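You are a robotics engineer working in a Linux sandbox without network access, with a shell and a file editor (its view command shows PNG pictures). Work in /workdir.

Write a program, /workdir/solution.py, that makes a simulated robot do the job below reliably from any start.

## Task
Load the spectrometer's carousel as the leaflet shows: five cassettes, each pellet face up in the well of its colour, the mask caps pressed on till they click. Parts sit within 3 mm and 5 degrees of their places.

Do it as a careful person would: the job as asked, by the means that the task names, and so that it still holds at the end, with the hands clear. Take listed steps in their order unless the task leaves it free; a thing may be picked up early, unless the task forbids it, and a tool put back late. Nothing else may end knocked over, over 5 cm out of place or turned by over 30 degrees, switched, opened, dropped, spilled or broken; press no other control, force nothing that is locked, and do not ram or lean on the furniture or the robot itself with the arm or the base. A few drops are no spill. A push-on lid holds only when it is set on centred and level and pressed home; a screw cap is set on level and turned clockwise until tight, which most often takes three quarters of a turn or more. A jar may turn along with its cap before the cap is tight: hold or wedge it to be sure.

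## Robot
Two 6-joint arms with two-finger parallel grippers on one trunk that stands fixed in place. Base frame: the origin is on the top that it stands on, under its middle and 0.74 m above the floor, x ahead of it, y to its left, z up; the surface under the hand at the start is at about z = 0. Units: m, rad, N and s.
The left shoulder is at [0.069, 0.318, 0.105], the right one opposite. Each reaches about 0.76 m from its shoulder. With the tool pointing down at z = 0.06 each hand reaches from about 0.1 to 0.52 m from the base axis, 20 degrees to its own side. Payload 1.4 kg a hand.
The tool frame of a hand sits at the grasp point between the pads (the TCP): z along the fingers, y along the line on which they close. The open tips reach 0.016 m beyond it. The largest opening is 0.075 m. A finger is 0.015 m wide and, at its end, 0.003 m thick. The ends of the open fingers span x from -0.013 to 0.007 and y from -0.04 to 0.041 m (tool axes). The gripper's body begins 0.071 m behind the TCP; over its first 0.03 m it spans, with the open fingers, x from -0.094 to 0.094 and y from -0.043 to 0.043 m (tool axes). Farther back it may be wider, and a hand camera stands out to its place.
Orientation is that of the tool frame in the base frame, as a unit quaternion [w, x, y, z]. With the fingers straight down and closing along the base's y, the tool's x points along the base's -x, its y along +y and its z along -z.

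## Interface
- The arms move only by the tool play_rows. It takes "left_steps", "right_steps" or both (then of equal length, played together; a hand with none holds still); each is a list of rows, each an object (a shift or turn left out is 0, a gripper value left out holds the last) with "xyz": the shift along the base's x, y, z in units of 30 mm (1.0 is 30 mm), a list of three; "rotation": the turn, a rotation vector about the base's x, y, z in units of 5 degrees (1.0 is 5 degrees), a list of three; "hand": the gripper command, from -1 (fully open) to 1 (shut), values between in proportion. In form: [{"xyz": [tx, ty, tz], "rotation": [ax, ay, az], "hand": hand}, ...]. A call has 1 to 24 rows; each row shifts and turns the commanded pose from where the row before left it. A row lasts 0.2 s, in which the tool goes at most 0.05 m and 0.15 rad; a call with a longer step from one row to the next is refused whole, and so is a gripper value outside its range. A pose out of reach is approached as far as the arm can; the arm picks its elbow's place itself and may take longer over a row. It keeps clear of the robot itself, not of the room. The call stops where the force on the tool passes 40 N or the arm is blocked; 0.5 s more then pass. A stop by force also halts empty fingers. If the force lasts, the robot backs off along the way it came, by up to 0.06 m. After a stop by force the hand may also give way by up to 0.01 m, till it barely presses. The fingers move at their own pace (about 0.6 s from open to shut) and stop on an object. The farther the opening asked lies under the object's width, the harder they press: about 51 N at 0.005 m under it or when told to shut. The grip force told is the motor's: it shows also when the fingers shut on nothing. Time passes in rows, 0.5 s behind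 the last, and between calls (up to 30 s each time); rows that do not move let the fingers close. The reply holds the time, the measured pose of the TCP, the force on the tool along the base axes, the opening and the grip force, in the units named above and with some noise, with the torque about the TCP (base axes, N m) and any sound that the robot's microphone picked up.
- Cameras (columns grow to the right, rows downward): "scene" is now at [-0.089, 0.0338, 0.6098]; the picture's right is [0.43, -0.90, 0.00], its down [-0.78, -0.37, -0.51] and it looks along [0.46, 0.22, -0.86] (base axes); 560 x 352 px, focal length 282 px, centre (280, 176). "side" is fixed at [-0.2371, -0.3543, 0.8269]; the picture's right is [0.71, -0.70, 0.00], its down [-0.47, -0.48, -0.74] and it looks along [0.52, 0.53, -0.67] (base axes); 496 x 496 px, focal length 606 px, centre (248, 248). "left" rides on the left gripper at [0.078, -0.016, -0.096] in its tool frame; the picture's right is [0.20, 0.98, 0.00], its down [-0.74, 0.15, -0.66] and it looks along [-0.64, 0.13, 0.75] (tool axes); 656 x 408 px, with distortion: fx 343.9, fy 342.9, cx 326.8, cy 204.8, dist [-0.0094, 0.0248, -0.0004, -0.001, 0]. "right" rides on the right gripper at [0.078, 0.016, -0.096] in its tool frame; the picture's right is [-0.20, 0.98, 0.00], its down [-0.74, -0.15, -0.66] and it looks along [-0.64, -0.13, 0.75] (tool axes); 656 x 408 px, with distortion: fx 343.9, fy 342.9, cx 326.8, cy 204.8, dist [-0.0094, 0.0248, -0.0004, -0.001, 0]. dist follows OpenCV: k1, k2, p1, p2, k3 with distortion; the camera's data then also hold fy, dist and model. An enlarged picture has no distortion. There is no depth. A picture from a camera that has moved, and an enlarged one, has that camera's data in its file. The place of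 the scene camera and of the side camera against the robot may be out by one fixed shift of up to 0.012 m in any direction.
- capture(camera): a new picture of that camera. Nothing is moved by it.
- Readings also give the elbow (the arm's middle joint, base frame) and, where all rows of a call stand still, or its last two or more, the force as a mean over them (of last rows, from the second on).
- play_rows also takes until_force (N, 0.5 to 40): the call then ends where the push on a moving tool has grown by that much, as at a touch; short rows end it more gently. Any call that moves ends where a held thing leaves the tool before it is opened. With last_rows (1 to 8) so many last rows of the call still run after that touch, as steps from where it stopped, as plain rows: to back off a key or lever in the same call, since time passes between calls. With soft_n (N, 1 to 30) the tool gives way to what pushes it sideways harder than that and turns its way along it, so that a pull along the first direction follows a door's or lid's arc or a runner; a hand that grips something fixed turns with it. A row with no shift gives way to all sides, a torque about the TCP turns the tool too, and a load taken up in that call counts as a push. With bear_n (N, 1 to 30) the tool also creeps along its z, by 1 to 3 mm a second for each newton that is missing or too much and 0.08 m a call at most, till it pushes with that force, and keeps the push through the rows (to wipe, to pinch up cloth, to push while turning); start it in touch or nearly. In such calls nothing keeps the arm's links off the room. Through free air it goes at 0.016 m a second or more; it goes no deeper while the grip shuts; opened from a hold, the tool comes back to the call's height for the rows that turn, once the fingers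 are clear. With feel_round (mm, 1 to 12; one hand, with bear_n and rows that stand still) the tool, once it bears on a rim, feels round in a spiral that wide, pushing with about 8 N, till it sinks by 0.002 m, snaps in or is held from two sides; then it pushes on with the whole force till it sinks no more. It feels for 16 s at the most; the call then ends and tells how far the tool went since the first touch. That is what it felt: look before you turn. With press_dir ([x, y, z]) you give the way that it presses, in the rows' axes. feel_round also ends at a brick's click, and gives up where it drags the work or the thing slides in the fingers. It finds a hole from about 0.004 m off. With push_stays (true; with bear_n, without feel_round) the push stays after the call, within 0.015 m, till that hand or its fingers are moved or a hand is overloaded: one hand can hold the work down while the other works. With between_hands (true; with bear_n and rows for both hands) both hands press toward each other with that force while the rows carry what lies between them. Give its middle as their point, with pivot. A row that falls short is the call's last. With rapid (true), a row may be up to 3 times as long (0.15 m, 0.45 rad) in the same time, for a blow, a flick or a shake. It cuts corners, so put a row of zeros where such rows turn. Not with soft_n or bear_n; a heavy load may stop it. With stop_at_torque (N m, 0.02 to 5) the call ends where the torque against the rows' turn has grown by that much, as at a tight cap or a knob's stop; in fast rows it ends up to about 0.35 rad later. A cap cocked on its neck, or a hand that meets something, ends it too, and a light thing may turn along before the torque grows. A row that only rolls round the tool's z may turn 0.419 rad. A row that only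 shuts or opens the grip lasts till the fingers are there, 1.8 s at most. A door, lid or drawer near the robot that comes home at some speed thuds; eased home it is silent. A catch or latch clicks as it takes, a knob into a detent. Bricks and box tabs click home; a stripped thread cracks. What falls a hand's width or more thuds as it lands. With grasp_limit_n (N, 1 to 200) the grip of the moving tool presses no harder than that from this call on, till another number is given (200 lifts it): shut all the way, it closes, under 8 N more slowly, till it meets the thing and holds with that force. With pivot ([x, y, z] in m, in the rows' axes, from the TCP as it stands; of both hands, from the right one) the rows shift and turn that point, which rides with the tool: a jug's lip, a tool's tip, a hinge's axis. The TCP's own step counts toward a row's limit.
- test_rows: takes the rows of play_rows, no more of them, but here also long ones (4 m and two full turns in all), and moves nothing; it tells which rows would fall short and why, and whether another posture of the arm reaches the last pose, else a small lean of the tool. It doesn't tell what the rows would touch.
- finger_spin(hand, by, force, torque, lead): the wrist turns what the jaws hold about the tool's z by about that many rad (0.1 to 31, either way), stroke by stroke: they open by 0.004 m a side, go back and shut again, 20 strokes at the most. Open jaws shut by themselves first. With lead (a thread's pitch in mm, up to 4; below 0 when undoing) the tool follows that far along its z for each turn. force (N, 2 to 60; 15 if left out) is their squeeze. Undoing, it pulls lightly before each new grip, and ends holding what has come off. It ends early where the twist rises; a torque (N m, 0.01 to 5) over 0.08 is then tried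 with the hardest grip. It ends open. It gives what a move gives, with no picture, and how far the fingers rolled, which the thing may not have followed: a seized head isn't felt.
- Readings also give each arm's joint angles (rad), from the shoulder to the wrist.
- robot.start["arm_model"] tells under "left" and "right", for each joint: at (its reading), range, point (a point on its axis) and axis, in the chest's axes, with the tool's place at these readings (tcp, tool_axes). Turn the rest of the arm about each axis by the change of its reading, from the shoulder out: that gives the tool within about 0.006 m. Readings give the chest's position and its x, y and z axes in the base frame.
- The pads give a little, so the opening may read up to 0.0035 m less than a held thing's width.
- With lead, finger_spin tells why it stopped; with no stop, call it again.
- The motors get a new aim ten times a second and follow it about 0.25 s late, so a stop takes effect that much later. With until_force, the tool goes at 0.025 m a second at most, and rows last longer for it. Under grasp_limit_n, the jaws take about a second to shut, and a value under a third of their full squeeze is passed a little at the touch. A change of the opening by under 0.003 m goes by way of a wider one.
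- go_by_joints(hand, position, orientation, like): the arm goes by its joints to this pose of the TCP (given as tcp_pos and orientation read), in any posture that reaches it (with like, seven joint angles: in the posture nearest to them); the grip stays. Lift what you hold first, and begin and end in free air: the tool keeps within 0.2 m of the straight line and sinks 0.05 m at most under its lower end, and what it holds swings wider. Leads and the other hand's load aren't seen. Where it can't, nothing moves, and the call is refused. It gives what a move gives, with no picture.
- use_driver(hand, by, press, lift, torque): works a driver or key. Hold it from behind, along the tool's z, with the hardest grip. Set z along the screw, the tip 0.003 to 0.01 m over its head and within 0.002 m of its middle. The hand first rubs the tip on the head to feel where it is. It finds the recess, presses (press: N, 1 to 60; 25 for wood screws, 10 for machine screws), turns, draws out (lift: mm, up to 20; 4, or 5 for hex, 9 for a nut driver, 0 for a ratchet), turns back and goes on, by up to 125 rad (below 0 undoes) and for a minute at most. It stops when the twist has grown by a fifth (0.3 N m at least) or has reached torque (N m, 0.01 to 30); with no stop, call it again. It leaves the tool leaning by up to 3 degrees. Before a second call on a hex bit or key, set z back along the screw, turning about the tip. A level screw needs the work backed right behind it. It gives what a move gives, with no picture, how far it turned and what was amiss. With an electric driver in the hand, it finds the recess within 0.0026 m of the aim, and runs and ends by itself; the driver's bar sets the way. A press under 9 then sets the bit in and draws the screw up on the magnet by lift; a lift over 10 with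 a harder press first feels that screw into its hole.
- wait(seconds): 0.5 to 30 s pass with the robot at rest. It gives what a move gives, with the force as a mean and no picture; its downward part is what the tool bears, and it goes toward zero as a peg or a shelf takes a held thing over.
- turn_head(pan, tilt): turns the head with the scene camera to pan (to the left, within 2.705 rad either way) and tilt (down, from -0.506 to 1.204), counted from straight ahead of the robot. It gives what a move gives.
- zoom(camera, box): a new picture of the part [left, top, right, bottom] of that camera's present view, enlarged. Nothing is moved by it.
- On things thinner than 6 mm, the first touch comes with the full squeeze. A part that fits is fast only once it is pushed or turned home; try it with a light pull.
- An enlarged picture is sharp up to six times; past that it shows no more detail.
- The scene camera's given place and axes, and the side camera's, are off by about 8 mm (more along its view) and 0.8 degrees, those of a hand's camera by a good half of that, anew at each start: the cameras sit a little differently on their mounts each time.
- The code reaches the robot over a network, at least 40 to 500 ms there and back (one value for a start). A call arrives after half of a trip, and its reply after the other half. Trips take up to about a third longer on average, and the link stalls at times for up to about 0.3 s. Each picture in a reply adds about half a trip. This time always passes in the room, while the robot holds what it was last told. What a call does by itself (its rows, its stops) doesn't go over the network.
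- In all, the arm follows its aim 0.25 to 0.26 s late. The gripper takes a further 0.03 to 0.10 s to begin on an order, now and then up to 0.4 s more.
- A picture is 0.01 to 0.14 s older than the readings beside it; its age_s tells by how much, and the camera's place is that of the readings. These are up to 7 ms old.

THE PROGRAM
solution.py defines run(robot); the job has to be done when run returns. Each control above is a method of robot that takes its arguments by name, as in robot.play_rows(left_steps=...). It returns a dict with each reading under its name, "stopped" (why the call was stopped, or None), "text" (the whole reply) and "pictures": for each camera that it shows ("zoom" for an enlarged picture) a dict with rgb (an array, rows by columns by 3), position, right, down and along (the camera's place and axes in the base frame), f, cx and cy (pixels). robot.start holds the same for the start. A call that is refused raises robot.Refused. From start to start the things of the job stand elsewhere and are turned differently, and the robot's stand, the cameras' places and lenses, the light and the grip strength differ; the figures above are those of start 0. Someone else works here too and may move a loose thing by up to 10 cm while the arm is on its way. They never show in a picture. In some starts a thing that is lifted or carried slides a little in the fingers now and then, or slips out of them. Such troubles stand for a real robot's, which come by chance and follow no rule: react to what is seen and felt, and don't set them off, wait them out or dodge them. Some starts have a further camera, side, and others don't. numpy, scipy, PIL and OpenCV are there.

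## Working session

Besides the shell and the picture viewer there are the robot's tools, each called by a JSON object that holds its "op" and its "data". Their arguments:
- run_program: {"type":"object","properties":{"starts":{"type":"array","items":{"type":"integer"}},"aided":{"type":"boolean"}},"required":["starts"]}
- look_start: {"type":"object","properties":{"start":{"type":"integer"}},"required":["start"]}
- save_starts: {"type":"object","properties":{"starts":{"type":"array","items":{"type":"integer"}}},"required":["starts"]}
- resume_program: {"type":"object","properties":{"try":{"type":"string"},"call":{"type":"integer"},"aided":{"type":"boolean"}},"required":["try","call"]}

Start 0 reads:
clock: 0.0
left_tcp_pos: [0.1865, 0.6283, 0.1062]
left_orientation: [-0.006, -0.008, 1.0, -0.002]
left_ft_force: [1.0, 0.0, -0.2]
left_torque: [0.01, -0.02, 0.04]
left_opening: 0.0752
left_finger_force: 0.1
left_joint angles: [-1.089, 0.389, 0.0, 1.435, 1.326, 1.58, -1.073]
left_elbow: [0.1137, 0.406, 0.3497]
right_tcp_pos: [0.3981, -0.2952, 0.1212]
right_orientation: [-0.01, -0.01, 1.0, 0.007]
right_ft_force: [0.0, 0.0, -0.6]
right_torque: [0.02, 0.0, 0.01]
right_opening: 0.0748
right_finger_force: 0.1
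right_joint angles: [0.009, 0.452, 0.0, 1.288, 1.421, 1.557, -0.012]
right_elbow: [0.1963, -0.2987, 0.3412]
chest position: [-0.0, 0.0002, 0.1048]
chest axes: [[1.0, 0.0, 0.0], [0.0, 1.0, 0.0], [0.0, 0.0, 1.0]]
head pan, tilt: [0.445, 1.038]
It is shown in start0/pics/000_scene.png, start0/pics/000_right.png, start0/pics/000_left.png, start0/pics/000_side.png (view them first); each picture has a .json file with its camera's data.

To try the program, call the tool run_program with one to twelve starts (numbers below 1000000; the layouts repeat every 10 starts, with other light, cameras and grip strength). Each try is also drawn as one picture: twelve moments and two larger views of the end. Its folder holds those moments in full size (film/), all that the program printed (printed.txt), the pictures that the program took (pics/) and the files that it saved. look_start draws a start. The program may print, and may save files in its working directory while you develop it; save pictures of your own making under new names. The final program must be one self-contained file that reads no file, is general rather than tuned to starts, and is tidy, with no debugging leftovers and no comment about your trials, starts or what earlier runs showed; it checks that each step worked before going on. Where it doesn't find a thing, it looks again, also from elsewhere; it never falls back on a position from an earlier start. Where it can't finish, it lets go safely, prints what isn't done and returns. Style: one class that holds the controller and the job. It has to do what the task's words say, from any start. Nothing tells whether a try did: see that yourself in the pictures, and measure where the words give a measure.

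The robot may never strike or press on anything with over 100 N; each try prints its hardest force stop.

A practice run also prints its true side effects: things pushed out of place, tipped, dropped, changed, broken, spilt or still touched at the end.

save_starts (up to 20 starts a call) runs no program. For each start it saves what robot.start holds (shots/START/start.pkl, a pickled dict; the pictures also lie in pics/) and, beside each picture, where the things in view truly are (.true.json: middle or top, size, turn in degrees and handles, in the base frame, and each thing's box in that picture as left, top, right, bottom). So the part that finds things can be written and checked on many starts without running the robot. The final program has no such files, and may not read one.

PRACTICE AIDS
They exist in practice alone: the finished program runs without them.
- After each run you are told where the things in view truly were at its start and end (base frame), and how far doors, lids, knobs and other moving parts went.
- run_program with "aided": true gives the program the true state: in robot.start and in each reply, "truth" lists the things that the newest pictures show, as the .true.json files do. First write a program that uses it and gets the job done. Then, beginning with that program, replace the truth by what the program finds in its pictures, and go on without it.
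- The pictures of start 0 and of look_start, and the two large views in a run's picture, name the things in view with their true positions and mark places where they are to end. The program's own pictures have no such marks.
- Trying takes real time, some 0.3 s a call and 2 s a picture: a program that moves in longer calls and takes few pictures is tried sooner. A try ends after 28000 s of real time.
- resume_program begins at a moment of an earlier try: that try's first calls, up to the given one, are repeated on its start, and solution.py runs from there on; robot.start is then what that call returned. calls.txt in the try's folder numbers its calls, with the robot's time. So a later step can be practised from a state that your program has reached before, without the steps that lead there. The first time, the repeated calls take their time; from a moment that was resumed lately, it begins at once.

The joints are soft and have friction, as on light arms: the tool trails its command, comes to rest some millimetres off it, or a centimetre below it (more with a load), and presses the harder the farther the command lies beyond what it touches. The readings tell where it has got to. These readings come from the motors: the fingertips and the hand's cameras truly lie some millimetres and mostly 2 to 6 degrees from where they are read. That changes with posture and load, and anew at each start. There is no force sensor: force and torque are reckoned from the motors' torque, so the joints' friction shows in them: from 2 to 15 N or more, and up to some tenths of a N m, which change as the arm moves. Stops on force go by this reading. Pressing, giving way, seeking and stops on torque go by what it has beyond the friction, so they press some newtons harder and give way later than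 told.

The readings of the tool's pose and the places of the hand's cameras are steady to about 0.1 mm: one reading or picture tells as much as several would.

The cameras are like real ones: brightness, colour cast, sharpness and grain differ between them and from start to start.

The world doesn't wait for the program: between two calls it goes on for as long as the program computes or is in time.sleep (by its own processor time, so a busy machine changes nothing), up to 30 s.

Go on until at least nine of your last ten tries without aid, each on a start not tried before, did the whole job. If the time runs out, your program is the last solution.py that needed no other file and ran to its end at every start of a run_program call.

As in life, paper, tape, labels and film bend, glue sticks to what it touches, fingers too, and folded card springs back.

```bash
cd /workdir; ls -laR . | head -50; cat start0/pics/*.json; nproc; free -g; python3 -c "import cv2, numpy, scipy; print(cv2.__version__, numpy.__version__, scipy.__version__)"
```

```text
.:
total 16
drwxr-xr-x  4 agent agent 4096 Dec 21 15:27 .
drwxr-xr-x 22 root  root  4096 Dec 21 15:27 ..
drwxr-xr-x  2 agent agent 4096 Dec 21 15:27 pics
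drwxr-xr-x  3 agent agent 4096 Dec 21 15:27 start0

./pics:
total 8
drwxr-xr-x 2 agent agent 4096 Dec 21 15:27 .
drwxr-xr-x 4 agent agent 4096 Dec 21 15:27 ..

./start0:
total 12
drwxr-xr-x 3 agent agent 4096 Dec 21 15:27 .
drwxr-xr-x 4 agent agent 4096 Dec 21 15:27 ..
drwxr-xr-x 2 agent agent 4096 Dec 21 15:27 pics

./start0/pics:
total 1220
drwxr-xr-x 2 agent agent   4096 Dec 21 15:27 .
drwxr-xr-x 3 agent agent   4096 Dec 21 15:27 ..
-rw-r--r-- 1 agent agent    276 Jan  1  1970 000_left.json
-rw-r--r-- 1 agent agent 301743 Jan  1  1970 000_left.png
-rw-r--r-- 1 agent agent    278 Jan  1  1970 000_right.json
-rw-r--r-- 1 agent agent 261426 Jan  1  1970 000_right.png
-rw-r--r-- 1 agent agent    198 Jan  1  1970 000_scene.json
-rw-r--r-- 1 agent agent 301463 Jan  1  1970 000_scene.png
-rw-r--r-- 1 agent agent    200 Jan  1  1970 000_side.json
-rw-r--r-- 1 agent agent 353585 Jan  1  1970 000_side.png
{"position": [0.1102, 0.6113, 0.2033], "right": [-0.2192, 0.9757, 0.0004], "down": [0.7432, 0.1667, 0.648], "along": [0.6322, 0.1423, -0.7616], "f": 343.9, "cx": 326.8, "cy": 204.8, "fy": 342.9, "dist": [-0.0094, 0.0248, -0.0004, -0.001, 0], "model": "radial", "age_s": 0.039}{"position": [0.3221, -0.2819, 0.2195], "right": [0.1829, 0.9831, 0.011], "down": [0.7533, -0.1474, 0.6409], "along": [0.6317, -0.1089, -0.7676], "f": 343.9, "cx": 326.8, "cy": 204.8, "fy": 342.9, "dist": [-0.0094, 0.0248, -0.0004, -0.001, 0], "model": "radial", "age_s": 0.024}{"position": [-0.089, 0.0338, 0.6098], "right": [0.4305, -0.9026, 0.0], "down": [-0.7775, -0.3709, -0.5079], "along": [0.4584, 0.2187, -0.8614], "f": 281.5, "cx": 280.0, "cy": 176.0, "age_s": 0.018}{"position": [-0.2371, -0.3543, 0.8269], "right": [0.7114, -0.7028, 0.0], "down": [-0.4711, -0.4768, -0.7421], "along": [0.5215, 0.5279,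 -0.6703], "f": 606.4, "cx": 248.0, "cy": 248.0, "age_s": 0.031}2
               total        used        free      shared  buff/cache   available
Mem:               3           0           3           0           0           3
Swap:              0           0           0
4.12.0 2.3.5 1.16.1
```

View /workdir/start0/pics/000_scene.png

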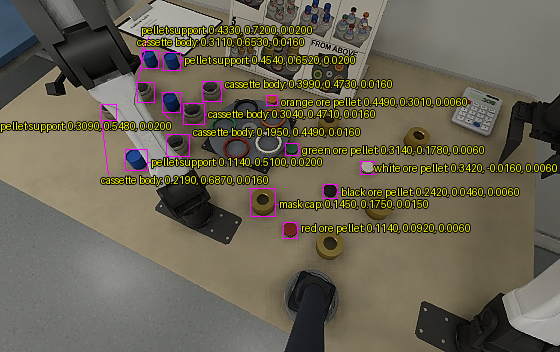

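View /workdir/start0/pics/000_right.png

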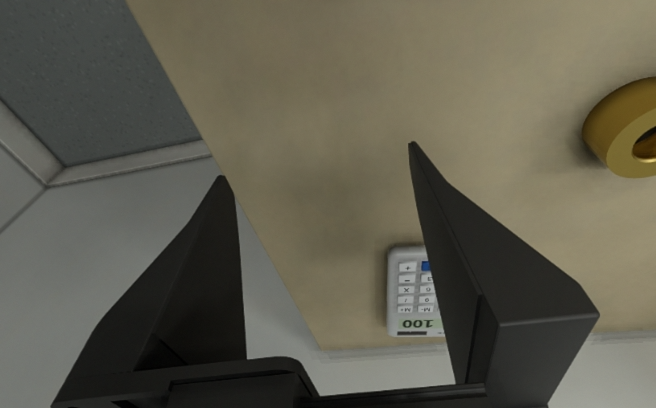

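View /workdir/start0/pics/000_left.png

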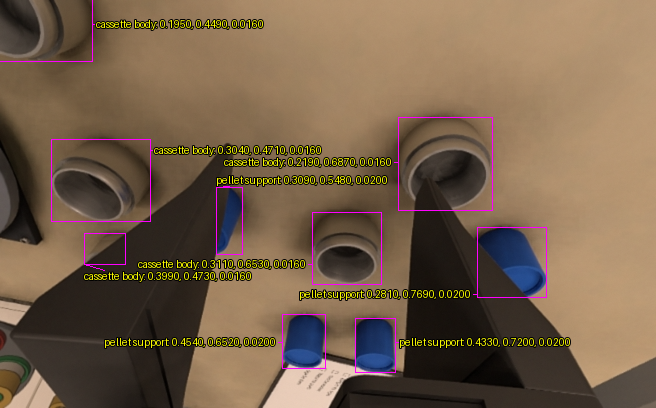

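View /workdir/start0/pics/000_side.png

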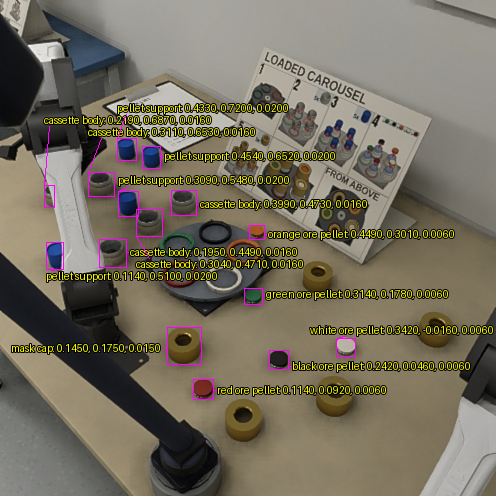

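{"op": "save_starts", "data": {"starts": [0,1,2,3,4,5,6,7,8,9,10,11,12,13,14,15,16,17,18,19]}}

```text
shots/0: start.pkl, pics/000_scene.true.json, pics/000_right.true.json, pics/000_left.true.json, pics/000_side.true.json
shots/1: start.pkl, pics/000_scene.true.json, pics/000_right.true.json, pics/000_left.true.json, pics/000_side.true.json
shots/2: start.pkl, pics/000_scene.true.json, pics/000_right.true.json, pics/000_left.true.json, pics/000_side.true.json
shots/3: start.pkl, pics/000_scene.true.json, pics/000_right.true.json, pics/000_left.true.json, pics/000_side.true.json
shots/4: start.pkl, pics/000_scene.true.json, pics/000_right.true.json, pics/000_left.true.json, pics/000_side.true.json
shots/5: start.pkl, pics/000_scene.true.json, pics/000_right.true.json, pics/000_left.true.json, pics/000_side.true.json
shots/6: start.pkl, pics/000_scene.true.json, pics/000_right.true.json, pics/000_left.true.json, pics/000_side.true.json
shots/7: start.pkl, pics/000_scene.true.json, pics/000_right.true.json, pics/000_left.true.json, pics/000_side.true.json
shots/8: start.pkl, pics/000_scene.true.json, pics/000_right.true.json, pics/000_left.true.json, pics/000_side.true.json
shots/9: start.pkl, pics/000_scene.true.json, pics/000_right.true.json, pics/000_left.true.json, pics/000_side.true.json
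shots/10: start.pkl, pics/000_scene.true.json, pics/000_right.true.json, pics/000_left.true.json, pics/000_side.true.json
shots/11: start.pkl, pics/000_scene.true.json, pics/000_right.true.json, pics/000_left.true.json, pics/000_side.true.json
shots/12: start.pkl, pics/000_scene.true.json, pics/000_right.true.json, pics/000_left.true.json, pics/000_side.true.json
shots/13: start.pkl, pics/000_scene.true.json, pics/000_right.true.json, pics/000_left.true.json, pics/000_side.true.json
shots/14: start.pkl, pics/000_scene.true.json, pics/000_right.true.json, pics/000_left.true.json, pics/000_side.true.json
shots/15: start.pkl, pics/000_scene.true.json, pics/000_right.true.json, pics/000_left.true.json, pics/000_side.true.json
shots/16: start.pkl, pics/000_scene.true.json, pics/000_right.true.json, pics/000_left.true.json, pics/000_side.true.json
shots/17: start.pkl, pics/000_scene.true.json, pics/000_right.true.json, pics/000_left.true.json, pics/000_side.true.json
shots/18: start.pkl, pics/000_scene.true.json, pics/000_right.true.json, pics/000_left.true.json, pics/000_side.true.json
shots/19: start.pkl, pics/000_scene.true.json, pics/000_right.true.json, pics/000_left.true.json, pics/000_side.true.json
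```

```bash
cd /workdir; ls -R shots/0 shots/1; cat shots/0/pics/000_scene.true.json; echo; cat shots/0/pics/000_side.true.json; python3 -c "
import pickle
d=pickle.load(open('shots/0/start.pkl','rb'))
for k,v in d.items():
    if k=='pictures':
        for c,p in v.items(): print(c,{a:(b if a!='rgb' else b.shape) for a,b in p.items()})
    else: print(k,v)
"
```

```text
shots/0:
pics
start.pkl

shots/0/pics:
000_left.json
000_left.png
000_left.true.json
000_right.json
000_right.png
000_right.true.json
000_scene.json
000_scene.png
000_scene.true.json
000_side.json
000_side.png
000_side.true.json

shots/1:
pics
start.pkl

shots/1/pics:
000_left.json
000_left.png
000_left.true.json
000_right.json
000_right.png
000_right.true.json
000_scene.json
000_scene.png
000_scene.true.json
000_side.json
000_side.png
000_side.true.json
{"time_s": 0.0, "things": [{"name": "cassette body", "centre": [0.195, 0.449, 0.016], "size": [0.052, 0.052, 0.032], "yaw": 84.0, "tilt": 0, "foot_top_z": [0.0, 0.032], "box": [166, 134, 189, 156]}, {"name": "pellet support", "centre": [0.309, 0.548, 0.02], "size": [0.039, 0.039, 0.039], "yaw": -110.0, "tilt": 0, "foot_top_z": [0.0, 0.039], "box": [162, 92, 180, 112]}, {"name": "red ore pellet", "centre": [0.114, 0.092, 0.006], "size": [0.032, 0.032, 0.011], "yaw": -127.0, "tilt": 0, "foot_top_z": [0.0, 0.011], "box": [283, 222, 297, 238]}, {"name": "cassette body", "centre": [0.311, 0.653, 0.016], "size": [0.052, 0.052, 0.032], "yaw": -99.0, "tilt": 0, "foot_top_z": [0.0, 0.032], "box": [137, 82, 154, 102]}, {"name": "pellet support", "centre": [0.454, 0.652, 0.02], "size": [0.039, 0.039, 0.039], "yaw": -24.0, "tilt": 0, "foot_top_z": [0.0, 0.039], "box": [163, 52, 180, 70]}, {"name": "white ore pellet", "centre": [0.342, -0.016, 0.006], "size": [0.032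, 0.032, 0.011], "yaw": -166.0, "tilt": 0, "foot_top_z": [0.0, 0.011], "box": [360, 161, 374, 174]}, {"name": "cassette body", "centre": [0.219, 0.687, 0.016], "size": [0.052, 0.052, 0.032], "yaw": -163.0, "tilt": 0, "foot_top_z": [0.0, 0.032], "box": [101, 104, 116, 120]}, {"name": "pellet support", "centre": [0.114, 0.51, 0.02], "size": [0.039, 0.039, 0.039], "yaw": 167.0, "tilt": 0, "foot_top_z": [0.0, 0.039], "box": [125, 149, 147, 170]}, {"name": "orange ore pellet", "centre": [0.449, 0.301, 0.006], "size": [0.032, 0.032, 0.011], "yaw": -168.0, "tilt": 0, "foot_top_z": [0.0, 0.011], "box": [266, 95, 277, 105]}, {"name": "cassette body", "centre": [0.304, 0.471, 0.016], "size": [0.052, 0.052, 0.032], "yaw": -119.0, "tilt": 0, "foot_top_z": [0.0, 0.032], "box": [183, 103, 204, 124]}, {"name": "pellet support", "centre": [0.433, 0.72, 0.02], "size": [0.039, 0.039, 0.039], "yaw": 152.0, "tilt": 0, "foot_top_z": [0.0, 0.039], "box": [141, 50, 158, 68]}, {"name": "black ore pellet", "centre": [0.242, 0.046, 0.006], "size": [0.032, 0.032, 0.011], "yaw": 112.0, "tilt": 0, "foot_top_z": [0.0, 0.011], "box": [323, 184, 337, 198]}, {"name": "cassette body", "centre": [0.399, 0.473, 0.016], "size": [0.052, 0.052, 0.032], "yaw": 77.0, "tilt": 0, "foot_top_z": [0.0, 0.032], "box": [202, 81, 221, 101]}, {"name": "pellet support", "centre": [0.281, 0.769, 0.02], "size": [0.039, 0.039, 0.039], "yaw": 156.0, "tilt": 0, "foot_top_z": [0.0, 0.039]}, {"name": "green ore pellet", "centre": [0.314, 0.178, 0.006], "size": [0.032, 0.032, 0.011], "yaw": 65.0, "tilt": 0, "foot_top_z": [0.0, 0.011], "box": [285, 143, 298, 155]}, {"name": "mask cap", "centre": [0.145, 0.175, 0.015], "size": [0.055, 0.055, 0.031], "yaw": 150.0, "tilt": 0, "foot_top_z": [0.0, 0.031], "box": [250, 188, 275, 216]}]}
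{"time_s": 0.0, "things": [{"name": "cassette body", "centre": [0.195, 0.449, 0.016], "size": [0.052, 0.052, 0.032], "yaw": 84.0, "tilt": 0, "foot_top_z": [0.0, 0.032], "box": [99, 239, 126, 267]}, {"name": "pellet support", "centre": [0.309, 0.548, 0.02], "size": [0.039, 0.039, 0.039], "yaw": -110.0, "tilt": 0, "foot_top_z": [0.0, 0.039], "box": [118, 191, 138, 216]}, {"name": "red ore pellet", "centre": [0.114, 0.092, 0.006], "size": [0.032, 0.032, 0.011], "yaw": -127.0, "tilt": 0, "foot_top_z": [0.0, 0.011], "box": [193, 379, 213, 399]}, {"name": "cassette body", "centre": [0.311, 0.653, 0.016], "size": [0.052, 0.052, 0.032], "yaw": -99.0, "tilt": 0, "foot_top_z": [0.0, 0.032], "box": [88, 172, 114, 196]}, {"name": "pellet support", "centre": [0.454, 0.652, 0.02], "size": [0.039, 0.039, 0.039], "yaw": -24.0, "tilt": 0, "foot_top_z": [0.0, 0.039], "box": [142, 146, 160, 168]}, {"name": "white ore pellet", "centre": [0.342, -0.016, 0.006], "size": [0.032, 0.032, 0.011], "yaw": -166.0, "tilt": 0, "foot_top_z": [0.0, 0.011], "box": [336, 338, 355, 356]}, {"name": "cassette body", "centre": [0.219, 0.687, 0.016], "size": [0.052, 0.052, 0.032], "yaw": -163.0, "tilt": 0, "foot_top_z": [0.0, 0.032], "box": [44, 185, 54, 207]}, {"name": "pellet support", "centre": [0.114, 0.51, 0.02], "size": [0.039, 0.039, 0.039], "yaw": 167.0, "tilt": 0, "foot_top_z": [0.0, 0.039], "box": [46, 242, 63, 269]}, {"name": "orange ore pellet", "centre": [0.449, 0.301, 0.006], "size": [0.032, 0.032, 0.011], "yaw": -168.0, "tilt": 0, "foot_top_z": [0.0, 0.011], "box": [249, 225, 264, 239]}, {"name": "cassette body", "centre": [0.304, 0.471, 0.016], "size": [0.052, 0.052, 0.032], "yaw": -119.0, "tilt": 0, "foot_top_z": [0.0, 0.032], "box": [136, 209, 162, 236]}, {"name": "pellet support", "centre":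 [0.433, 0.72, 0.02], "size": [0.039, 0.039, 0.039], "yaw": 152.0, "tilt": 0, "foot_top_z": [0.0, 0.039], "box": [117, 138, 136, 160]}, {"name": "black ore pellet", "centre": [0.242, 0.046, 0.006], "size": [0.032, 0.032, 0.011], "yaw": 112.0, "tilt": 0, "foot_top_z": [0.0, 0.011], "box": [269, 350, 288, 369]}, {"name": "cassette body", "centre": [0.399, 0.473, 0.016], "size": [0.052, 0.052, 0.032], "yaw": 77.0, "tilt": 0, "foot_top_z": [0.0, 0.032], "box": [171, 190, 196, 215]}, {"name": "pellet support", "centre": [0.281, 0.769, 0.02], "size": [0.039, 0.039, 0.039], "yaw": 156.0, "tilt": 0, "foot_top_z": [0.0, 0.039]}, {"name": "green ore pellet", "centre": [0.314, 0.178, 0.006], "size": [0.032, 0.032, 0.011], "yaw": 65.0, "tilt": 0, "foot_top_z": [0.0, 0.011], "box": [244, 288, 262, 304]}, {"name": "mask cap", "centre": [0.145, 0.175, 0.015], "size": [0.055, 0.055, 0.031], "yaw": 150.0, "tilt": 0, "foot_top_z": [0.0, 0.031], "box": [167, 327, 201, 364]}]}stopped None
text clock: 0.0
left_tcp_pos: [0.1865, 0.6283, 0.1062]
left_orientation: [-0.006, -0.008, 1.0, -0.002]
left_ft_force: [1.0, 0.0, -0.2]
left_torque: [0.01, -0.02, 0.04]
left_opening: 0.0752
left_finger_force: 0.1
left_joint angles: [-1.089, 0.389, 0.0, 1.435, 1.326, 1.58, -1.073]
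left_elbow: [0.1137, 0.406, 0.3497]
right_tcp_pos: [0.3981, -0.2952, 0.1212]
right_orientation: [-0.01, -0.01, 1.0, 0.007]
right_ft_force: [0.0, 0.0, -0.6]
right_torque: [0.02, 0.0, 0.01]
right_opening: 0.0748
right_finger_force: 0.1
right_joint angles: [0.009, 0.452, 0.0, 1.288, 1.421, 1.557, -0.012]
right_elbow: [0.1963, -0.2987, 0.3412]
chest position: [-0.0, 0.0002, 0.1048]
chest axes: [[1.0, 0.0, 0.0], [0.0, 1.0, 0.0], [0.0, 0.0, 1.0]]
head pan, tilt: [0.445, 1.038]
clock 0.0
left_tcp_pos [0.1865, 0.6283, 0.1062]
left_orientation [-0.006, -0.008, 1.0, -0.002]
left_ft_force [1.0, 0.0, -0.2]
left_torque [0.01, -0.02, 0.04]
left_opening 0.0752
left_finger_force 0.1
left_joint angles [-1.089, 0.389, 0.0, 1.435, 1.326, 1.58, -1.073]
left_elbow [0.1137, 0.406, 0.3497]
right_tcp_pos [0.3981, -0.2952, 0.1212]
right_orientation [-0.01, -0.01, 1.0, 0.007]
right_ft_force [0.0, 0.0, -0.6]
right_torque [0.02, 0.0, 0.01]
right_opening 0.0748
right_finger_force 0.1
right_joint angles [0.009, 0.452, 0.0, 1.288, 1.421, 1.557, -0.012]
right_elbow [0.1963, -0.2987, 0.3412]
chest position [-0.0, 0.0002, 0.1048]
chest axes [[1.0, 0.0, 0.0], [0.0, 1.0, 0.0], [0.0, 0.0, 1.0]]
head pan, tilt [0.445, 1.038]
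scene {'position': array([-0.089 ,  0.0338,  0.6098]), 'right': array([ 0.4305, -0.9026,  0.    ]), 'down': array([-0.7775, -0.3709, -0.5079]), 'along': array([ 0.4584,  0.2187, -0.8614]), 'f': 281.5, 'cx': 280.0, 'cy': 176.0, 'age_s': 0.018, 'rgb': (352, 560, 3)}
right {'position': array([ 0.3221, -0.2819,  0.2195]), 'right': array([0.1829, 0.9831, 0.011 ]), 'down': array([ 0.7533, -0.1474,  0.6409]), 'along': array([ 0.6317, -0.1089, -0.7676]), 'f': 343.9, 'cx': 326.8, 'cy': 204.8, 'fy': 342.9, 'dist': array([-0.0094,  0.0248, -0.0004, -0.001 ,  0.    ]), 'model': 'radial', 'age_s': 0.024, 'rgb': (408, 656, 3)}
left {'position': array([0.1102, 0.6113, 0.2033]), 'right': array([-2.192e-01,  9.757e-01,  4.000e-04]), 'down': array([0.7432, 0.1667, 0.648 ]), 'along': array([ 0.6322,  0.1423, -0.7616]), 'f': 343.9, 'cx': 326.8, 'cy': 204.8, 'fy': 342.9, 'dist': array([-0.0094,  0.0248, -0.0004, -0.001 ,  0.    ]), 'model': 'radial', 'age_s': 0.039, 'rgb': (408, 656, 3)}
side {'position': array([-0.2371, -0.3543,  0.8269]), 'right': array([ 0.7114, -0.7028,  0.    ]), 'down': array([-0.4711, -0.4768, -0.7421]), 'along': array([ 0.5215,  0.5279, -0.6703]), 'f': 606.4, 'cx': 248.0, 'cy': 248.0, 'age_s': 0.031, 'rgb': (496, 496, 3)}
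arm_model {'left': {'at': [-1.08909, 0.38991, 0.0, 1.43379, 1.3261, 1.58005, -1.0725], 'range': [[-2.58309, 3.01942], [-1.53589, 2.05949], [0.0, 0.0], [0.03491, 3.05433], [-1.53589, 1.53589], [0.03491, 3.10669], [-2.05949, 2.05949]], 'point': [[0.06, 0.3, -0.0409], [0.0693, 0.3177, 0.0], [0.0693, 0.3177, 0.0], [0.1158, 0.4066, 0.2442], [0.2326, 0.6301, 0.241], [0.2506, 0.6646, 0.1667], [0.2319, 0.6295, 0.1317]], 'axis': [[0.0, 0.0, -1.0], [-0.8862, 0.4633, 0.0], [0.0, 0.0, 0.0], [-0.8862, 0.4633, 0.0], [-0.8862, 0.4633, 0.0], [0.4633, 0.8862, -0.0082], [0.0119, 0.003, 0.9999]], 'slides': [False, False, False, False, False, False, False], 'tcp': [0.1864, 0.6284, 0.0013], 'tool_axes': [[-0.9998, -0.0165, 0.012], [-0.0165, 0.9999, -0.0028], [-0.0119, -0.003, -0.9999]]}, 'right': {'at': [0.00855, 0.45152, 0.0, 1.28788, 1.4214, 1.55701, -0.01204], 'range': [[-2.58309, 3.01942], [-1.53589, 2.05949], [0.0, 0.0], [0.03491, 3.05433], [-1.53589, 1.53589], [0.03491, 3.10669], [-2.05949, 2.05949]], 'point': [[0.06, -0.3, -0.0409], [0.08, -0.2998, 0.0], [0.08, -0.2998, 0.0], [0.1952, -0.2988, 0.2376], [0.4468, -0.2967, 0.2556], [0.4848, -0.2964, 0.1809], [0.4447, -0.2962, 0.1463]], 'axis': [[0.0, 0.0, 1.0], [-0.0086, 1.0, 0.0], [0.0, 0.0, 0.0], [-0.0086, 1.0, 0.0], [-0.0086, 1.0, 0.0], [-0.9998, -0.0086, 0.0192], [-0.0193, 0.0136, -0.9997]], 'slides': [False, False, False, False, False, False, False], 'tcp': [0.3981, -0.2953, 0.0162], 'tool_axes': [[-0.9996, -0.0206, 0.019], [-0.0203, 0.9997, 0.0139], [-0.0193, 0.0136, -0.9997]]}}
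```

```bash
cd /workdir; python3 -c "
import cv2, numpy as np, os
ims=[]
for s in range(10):
    im=cv2.imread(f'shots/{s}/pics/000_scene.png'); cv2.putText(im,str(s),(5,25),0,0.9,(0,255,255),2); ims.append(im)
    print(s, os.listdir(f'shots/{s}/pics'))
M=np.vstack([np.hstack(ims[i*3:i*3+3]) if i<3 else np.hstack([ims[9],ims[9]*0,ims[9]*0]) for i in range(4)])
cv2.imwrite('m.png',M)
im=cv2.imread('shots/0/pics/000_side.png')
cv2.imwrite('s.png',cv2.resize(im,None,fx=3,fy=3,interpolation=cv2.INTER_CUBIC))
"
```

```text
0 ['000_scene.png', '000_left.json', '000_left.png', '000_side.true.json', '000_scene.json', '000_scene.true.json', '000_right.true.json', '000_right.png', '000_left.true.json', '000_side.json', '000_right.json', '000_side.png']
1 ['000_scene.png', '000_left.json', '000_left.png', '000_side.true.json', '000_scene.json', '000_scene.true.json', '000_right.true.json', '000_right.png', '000_left.true.json', '000_side.json', '000_right.json', '000_side.png']
2 ['000_scene.png', '000_left.json', '000_left.png', '000_side.true.json', '000_scene.json', '000_scene.true.json', '000_right.true.json', '000_right.png', '000_left.true.json', '000_side.json', '000_right.json', '000_side.png']
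3 ['000_scene.png', '000_left.json', '000_left.png', '000_side.true.json', '000_scene.json', '000_scene.true.json', '000_right.true.json', '000_right.png', '000_left.true.json', '000_side.json', '000_right.json', '000_side.png']
4 ['000_scene.png', '000_left.json', '000_left.png', '000_side.true.json', '000_scene.json', '000_scene.true.json', '000_right.true.json', '000_right.png', '000_left.true.json', '000_side.json', '000_right.json', '000_side.png']
5 ['000_scene.png', '000_left.json', '000_left.png', '000_side.true.json', '000_scene.json', '000_scene.true.json', '000_right.true.json', '000_right.png', '000_left.true.json', '000_side.json', '000_right.json', '000_side.png']
6 ['000_scene.png', '000_left.json', '000_left.png', '000_side.true.json', '000_scene.json', '000_scene.true.json', '000_right.true.json', '000_right.png', '000_left.true.json', '000_side.json', '000_right.json', '000_side.png']
7 ['000_scene.png', '000_left.json', '000_left.png', '000_side.true.json', '000_scene.json', '000_scene.true.json', '000_right.true.json', '000_right.png', '000_left.true.json', '000_side.json', '000_right.json', '000_side.png']
8 ['000_scene.png', '000_left.json', '000_left.png', '000_side.true.json', '000_scene.json', '000_scene.true.json', '000_right.true.json', '000_right.png', '000_left.true.json', '000_side.json', '000_right.json', '000_side.png']
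9 ['000_scene.png', '000_left.json', '000_left.png', '000_side.true.json', '000_scene.json', '000_scene.true.json', '000_right.true.json', '000_right.png', '000_left.true.json', '000_side.json', '000_right.json', '000_side.png']
```

View /workdir/m.png

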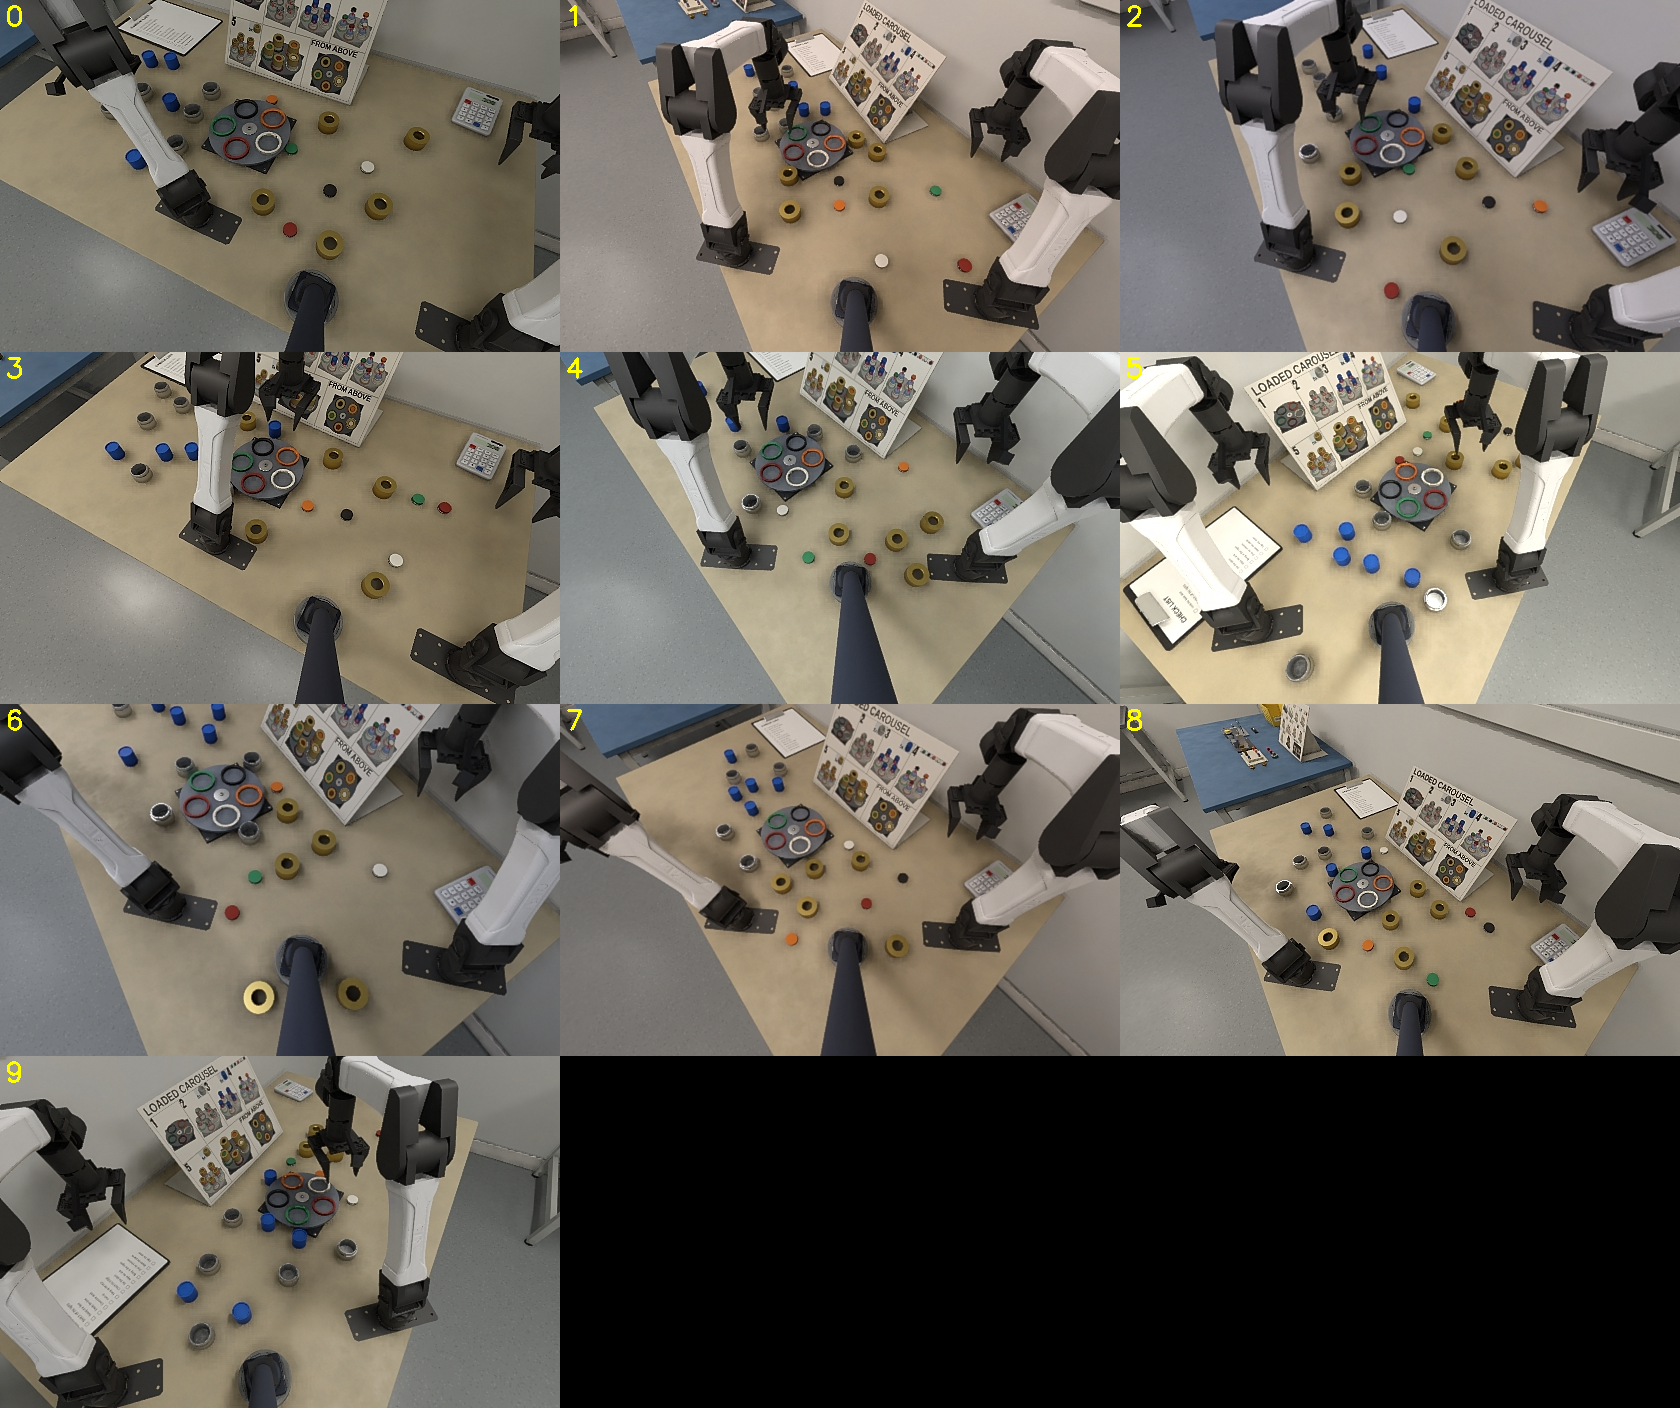

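View /workdir/s.png

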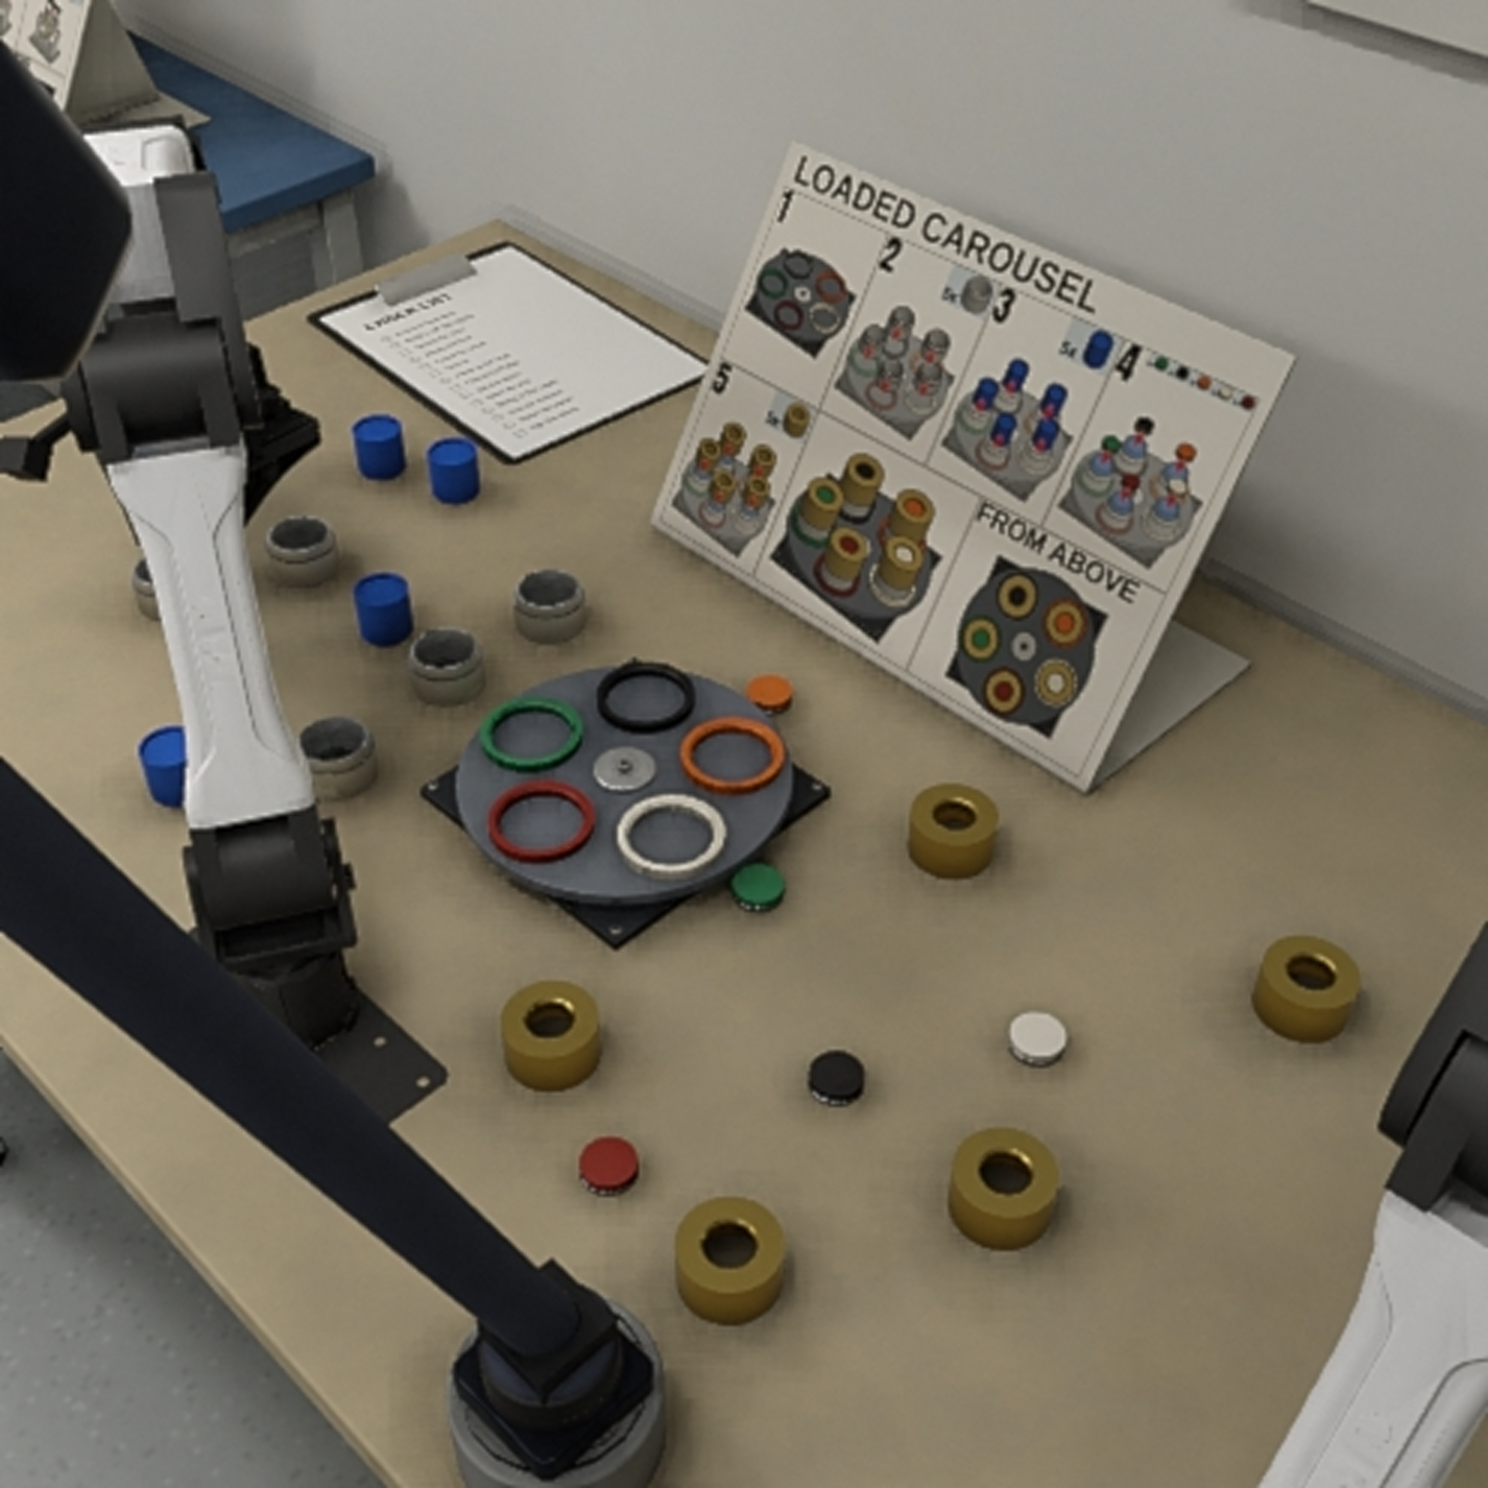

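```bash
cd /workdir; cat > solution.py <<'EOF'
import numpy as np, cv2, pickle
def run(robot):
    print([k for k in robot.start.keys()])
    print(robot.start.get('truth'))
    for name,cam,box in [('leaf','side',[210,40,440,270]),('l1','side',[235,60,335,160]),('l2','side',[305,90,420,205]),('l3','side',[215,115,325,225]),('car','side',[135,210,285,320]),
        ('body','side',[110,160,200,250]),('pel','side',[260,325,370,425]),('cap','side',[165,320,270,445]),('scar','scene',[190,80,310,180])]:
        r=robot.zoom(camera=cam,box=box)
        p=r['pictures']['zoom']
        print(name,{k:(v if k!='rgb' else v.shape) for k,v in p.items()}, r.get('clock'), list(r.keys()))
        cv2.imwrite(f'z_{name}.png',p['rgb'][:,:,::-1])
    print(r['text'])
    r=robot.capture(camera='left')
    print(r['text'], r['pictures'].keys())
    r=robot.play_rows(left_steps=[{'xyz':[0,0,1]}]*2)
    print(r['text'], r['pictures'].keys())
    print(dir(robot))
    r=robot.test_rows(left_steps=[{'xyz':[0,0,1]},{'xyz':[20,0,1]}])
    print(r)
EOF
```

```text
(no output)
```

{"op": "run_program", "data": {"starts": [0], "aided": true}}

```text
start 0: the program ran to its end; ended at 3 s after 12 calls; force stops 0; side effects: none; picture: runs/002_start0/film.png
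truly, at the start (base frame, m): cassette body middle [0.195, 0.449, 0.016], turned 84.0 degrees; pellet support middle [0.309, 0.548, 0.02], turned -110.0 degrees; red ore pellet middle [0.114, 0.092, 0.006], turned -127.0 degrees; cassette body middle [0.311, 0.653, 0.016], turned -99.0 degrees; pellet support middle [0.454, 0.652, 0.02], turned -24.0 degrees; white ore pellet middle [0.342, -0.016, 0.006], turned -166.0 degrees; cassette body middle [0.219, 0.687, 0.016], turned -163.0 degrees; pellet support middle [0.114, 0.51, 0.02], turned 167.0 degrees; orange ore pellet middle [0.449, 0.301, 0.006], turned -168.0 degrees; cassette body middle [0.304, 0.471, 0.016], turned -119.0 degrees; pellet support middle [0.433, 0.72, 0.02], turned 152.0 degrees; black ore pellet middle [0.242, 0.046, 0.006], turned 112.0 degrees; cassette body middle [0.399, 0.473, 0.016], turned 77.0 degrees; pellet support middle [0.281, 0.769, 0.02], turned 156.0 degrees; green ore pellet middle [0.314, 0.178, 0.006], turned 65.0 degrees; mask cap middle [0.145, 0.175, 0.015], turned 150.0 degrees
truly, at the end (base frame, m): cassette body middle [0.195, 0.449, 0.016], turned 84.0 degrees; pellet support middle [0.309, 0.548, 0.02], turned -110.0 degrees; red ore pellet middle [0.114, 0.092, 0.006], turned -127.0 degrees; cassette body middle [0.311, 0.653, 0.016], turned -99.0 degrees; pellet support middle [0.454, 0.652, 0.02], turned -24.0 degrees; white ore pellet middle [0.342, -0.016, 0.006], turned -166.0 degrees; cassette body middle [0.219, 0.687, 0.016], turned -163.0 degrees; pellet support middle [0.114, 0.51, 0.02], turned 167.0 degrees; orange ore pellet middle [0.449, 0.301, 0.006], turned -168.0 degrees; cassette body middle [0.304, 0.471, 0.016], turned -119.0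 degrees; pellet support middle [0.433, 0.72, 0.02], turned 152.0 degrees; black ore pellet middle [0.242, 0.046, 0.006], turned 112.0 degrees; cassette body middle [0.399, 0.473, 0.016], turned 77.0 degrees; pellet support middle [0.281, 0.769, 0.02], turned 156.0 degrees; green ore pellet middle [0.314, 0.178, 0.006], turned 65.0 degrees; mask cap middle [0.145, 0.175, 0.015], turned 150.0 degrees
ld fall short': 'row 1, 2 (row 1: joint 4 at its end (1 is at the shoulder); short by 0.03 m and 0.0 rad; no clear posture reaches the last pose from here)', 'truth': [{'name': 'cassette body', 'centre': [0.195, 0.449, 0.016], 'size': [0.052, 0.052, 0.032], 'yaw': 84.0, 'tilt': 0, 'foot_top_z': [0.0, 0.032]}, {'name': 'pellet support', 'centre': [0.309, 0.548, 0.02], 'size': [0.039, 0.039, 0.039], 'yaw': -110.0, 'tilt': 0, 'foot_top_z': [0.0, 0.039]}, {'name': 'red ore pellet', 'centre': [0.114, 0.092, 0.006], 'size': [0.032, 0.032, 0.011], 'yaw': -127.0, 'tilt': 0, 'foot_top_z': [0.0, 0.011]}, {'name': 'cassette body', 'centre': [0.311, 0.653, 0.016], 'size': [0.052, 0.052, 0.032], 'yaw': -99.0, 'tilt': 0, 'foot_top_z': [0.0, 0.032]}, {'name': 'pellet support', 'centre': [0.454, 0.652, 0.02], 'size': [0.039, 0.039, 0.039], 'yaw': -24.0, 'tilt': 0, 'foot_top_z': [0.0, 0.039]}, {'name': 'white ore pellet', 'centre': [0.342, -0.016, 0.006], 'size': [0.032, 0.032, 0.011], 'yaw': -166.0, 'tilt': 0, 'foot_top_z': [0.0, 0.011]}, {'name': 'cassette body', 'centre': [0.219, 0.687, 0.016], 'size': [0.052, 0.052, 0.032], 'yaw': -163.0, 'tilt': 0, 'foot_top_z': [0.0, 0.032]}, {'name': 'pellet support', 'centre': [0.114, 0.51, 0.02], 'size': [0.039, 0.039, 0.039], 'yaw': 167.0, 'tilt': 0, 'foot_top_z': [0.0, 0.039]}, {'name': 'orange ore pellet', 'centre': [0.449, 0.301, 0.006], 'size':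 [0.032, 0.032, 0.011], 'yaw': -168.0, 'tilt': 0, 'foot_top_z': [0.0, 0.011]}, {'name': 'cassette body', 'centre': [0.304, 0.471, 0.016], 'size': [0.052, 0.052, 0.032], 'yaw': -119.0, 'tilt': 0, 'foot_top_z': [0.0, 0.032]}, {'name': 'pellet support', 'centre': [0.433, 0.72, 0.02], 'size': [0.039, 0.039, 0.039], 'yaw': 152.0, 'tilt': 0, 'foot_top_z': [0.0, 0.039]}, {'name': 'black ore pellet', 'centre': [0.242, 0.046, 0.006], 'size': [0.032, 0.032, 0.011], 'yaw': 112.0, 'tilt': 0, 'foot_top_z': [0.0, 0.011]}, {'name': 'cassette body', 'centre': [0.399, 0.473, 0.016], 'size': [0.052, 0.052, 0.032], 'yaw': 77.0, 'tilt': 0, 'foot_top_z': [0.0, 0.032]}, {'name': 'pellet support', 'centre': [0.281, 0.769, 0.02], 'size': [0.039, 0.039, 0.039], 'yaw': 156.0, 'tilt': 0, 'foot_top_z': [0.0, 0.039]}, {'name': 'green ore pellet', 'centre': [0.314, 0.178, 0.006], 'size': [0.032, 0.032, 0.011], 'yaw': 65.0, 'tilt': 0, 'foot_top_z': [0.0, 0.011]}, {'name': 'mask cap', 'centre': [0.145, 0.175, 0.015], 'size': [0.055, 0.055, 0.031], 'yaw': 150.0, 'tilt': 0, 'foot_top_z': [0.0, 0.031]}], 'pictures': {}}
```

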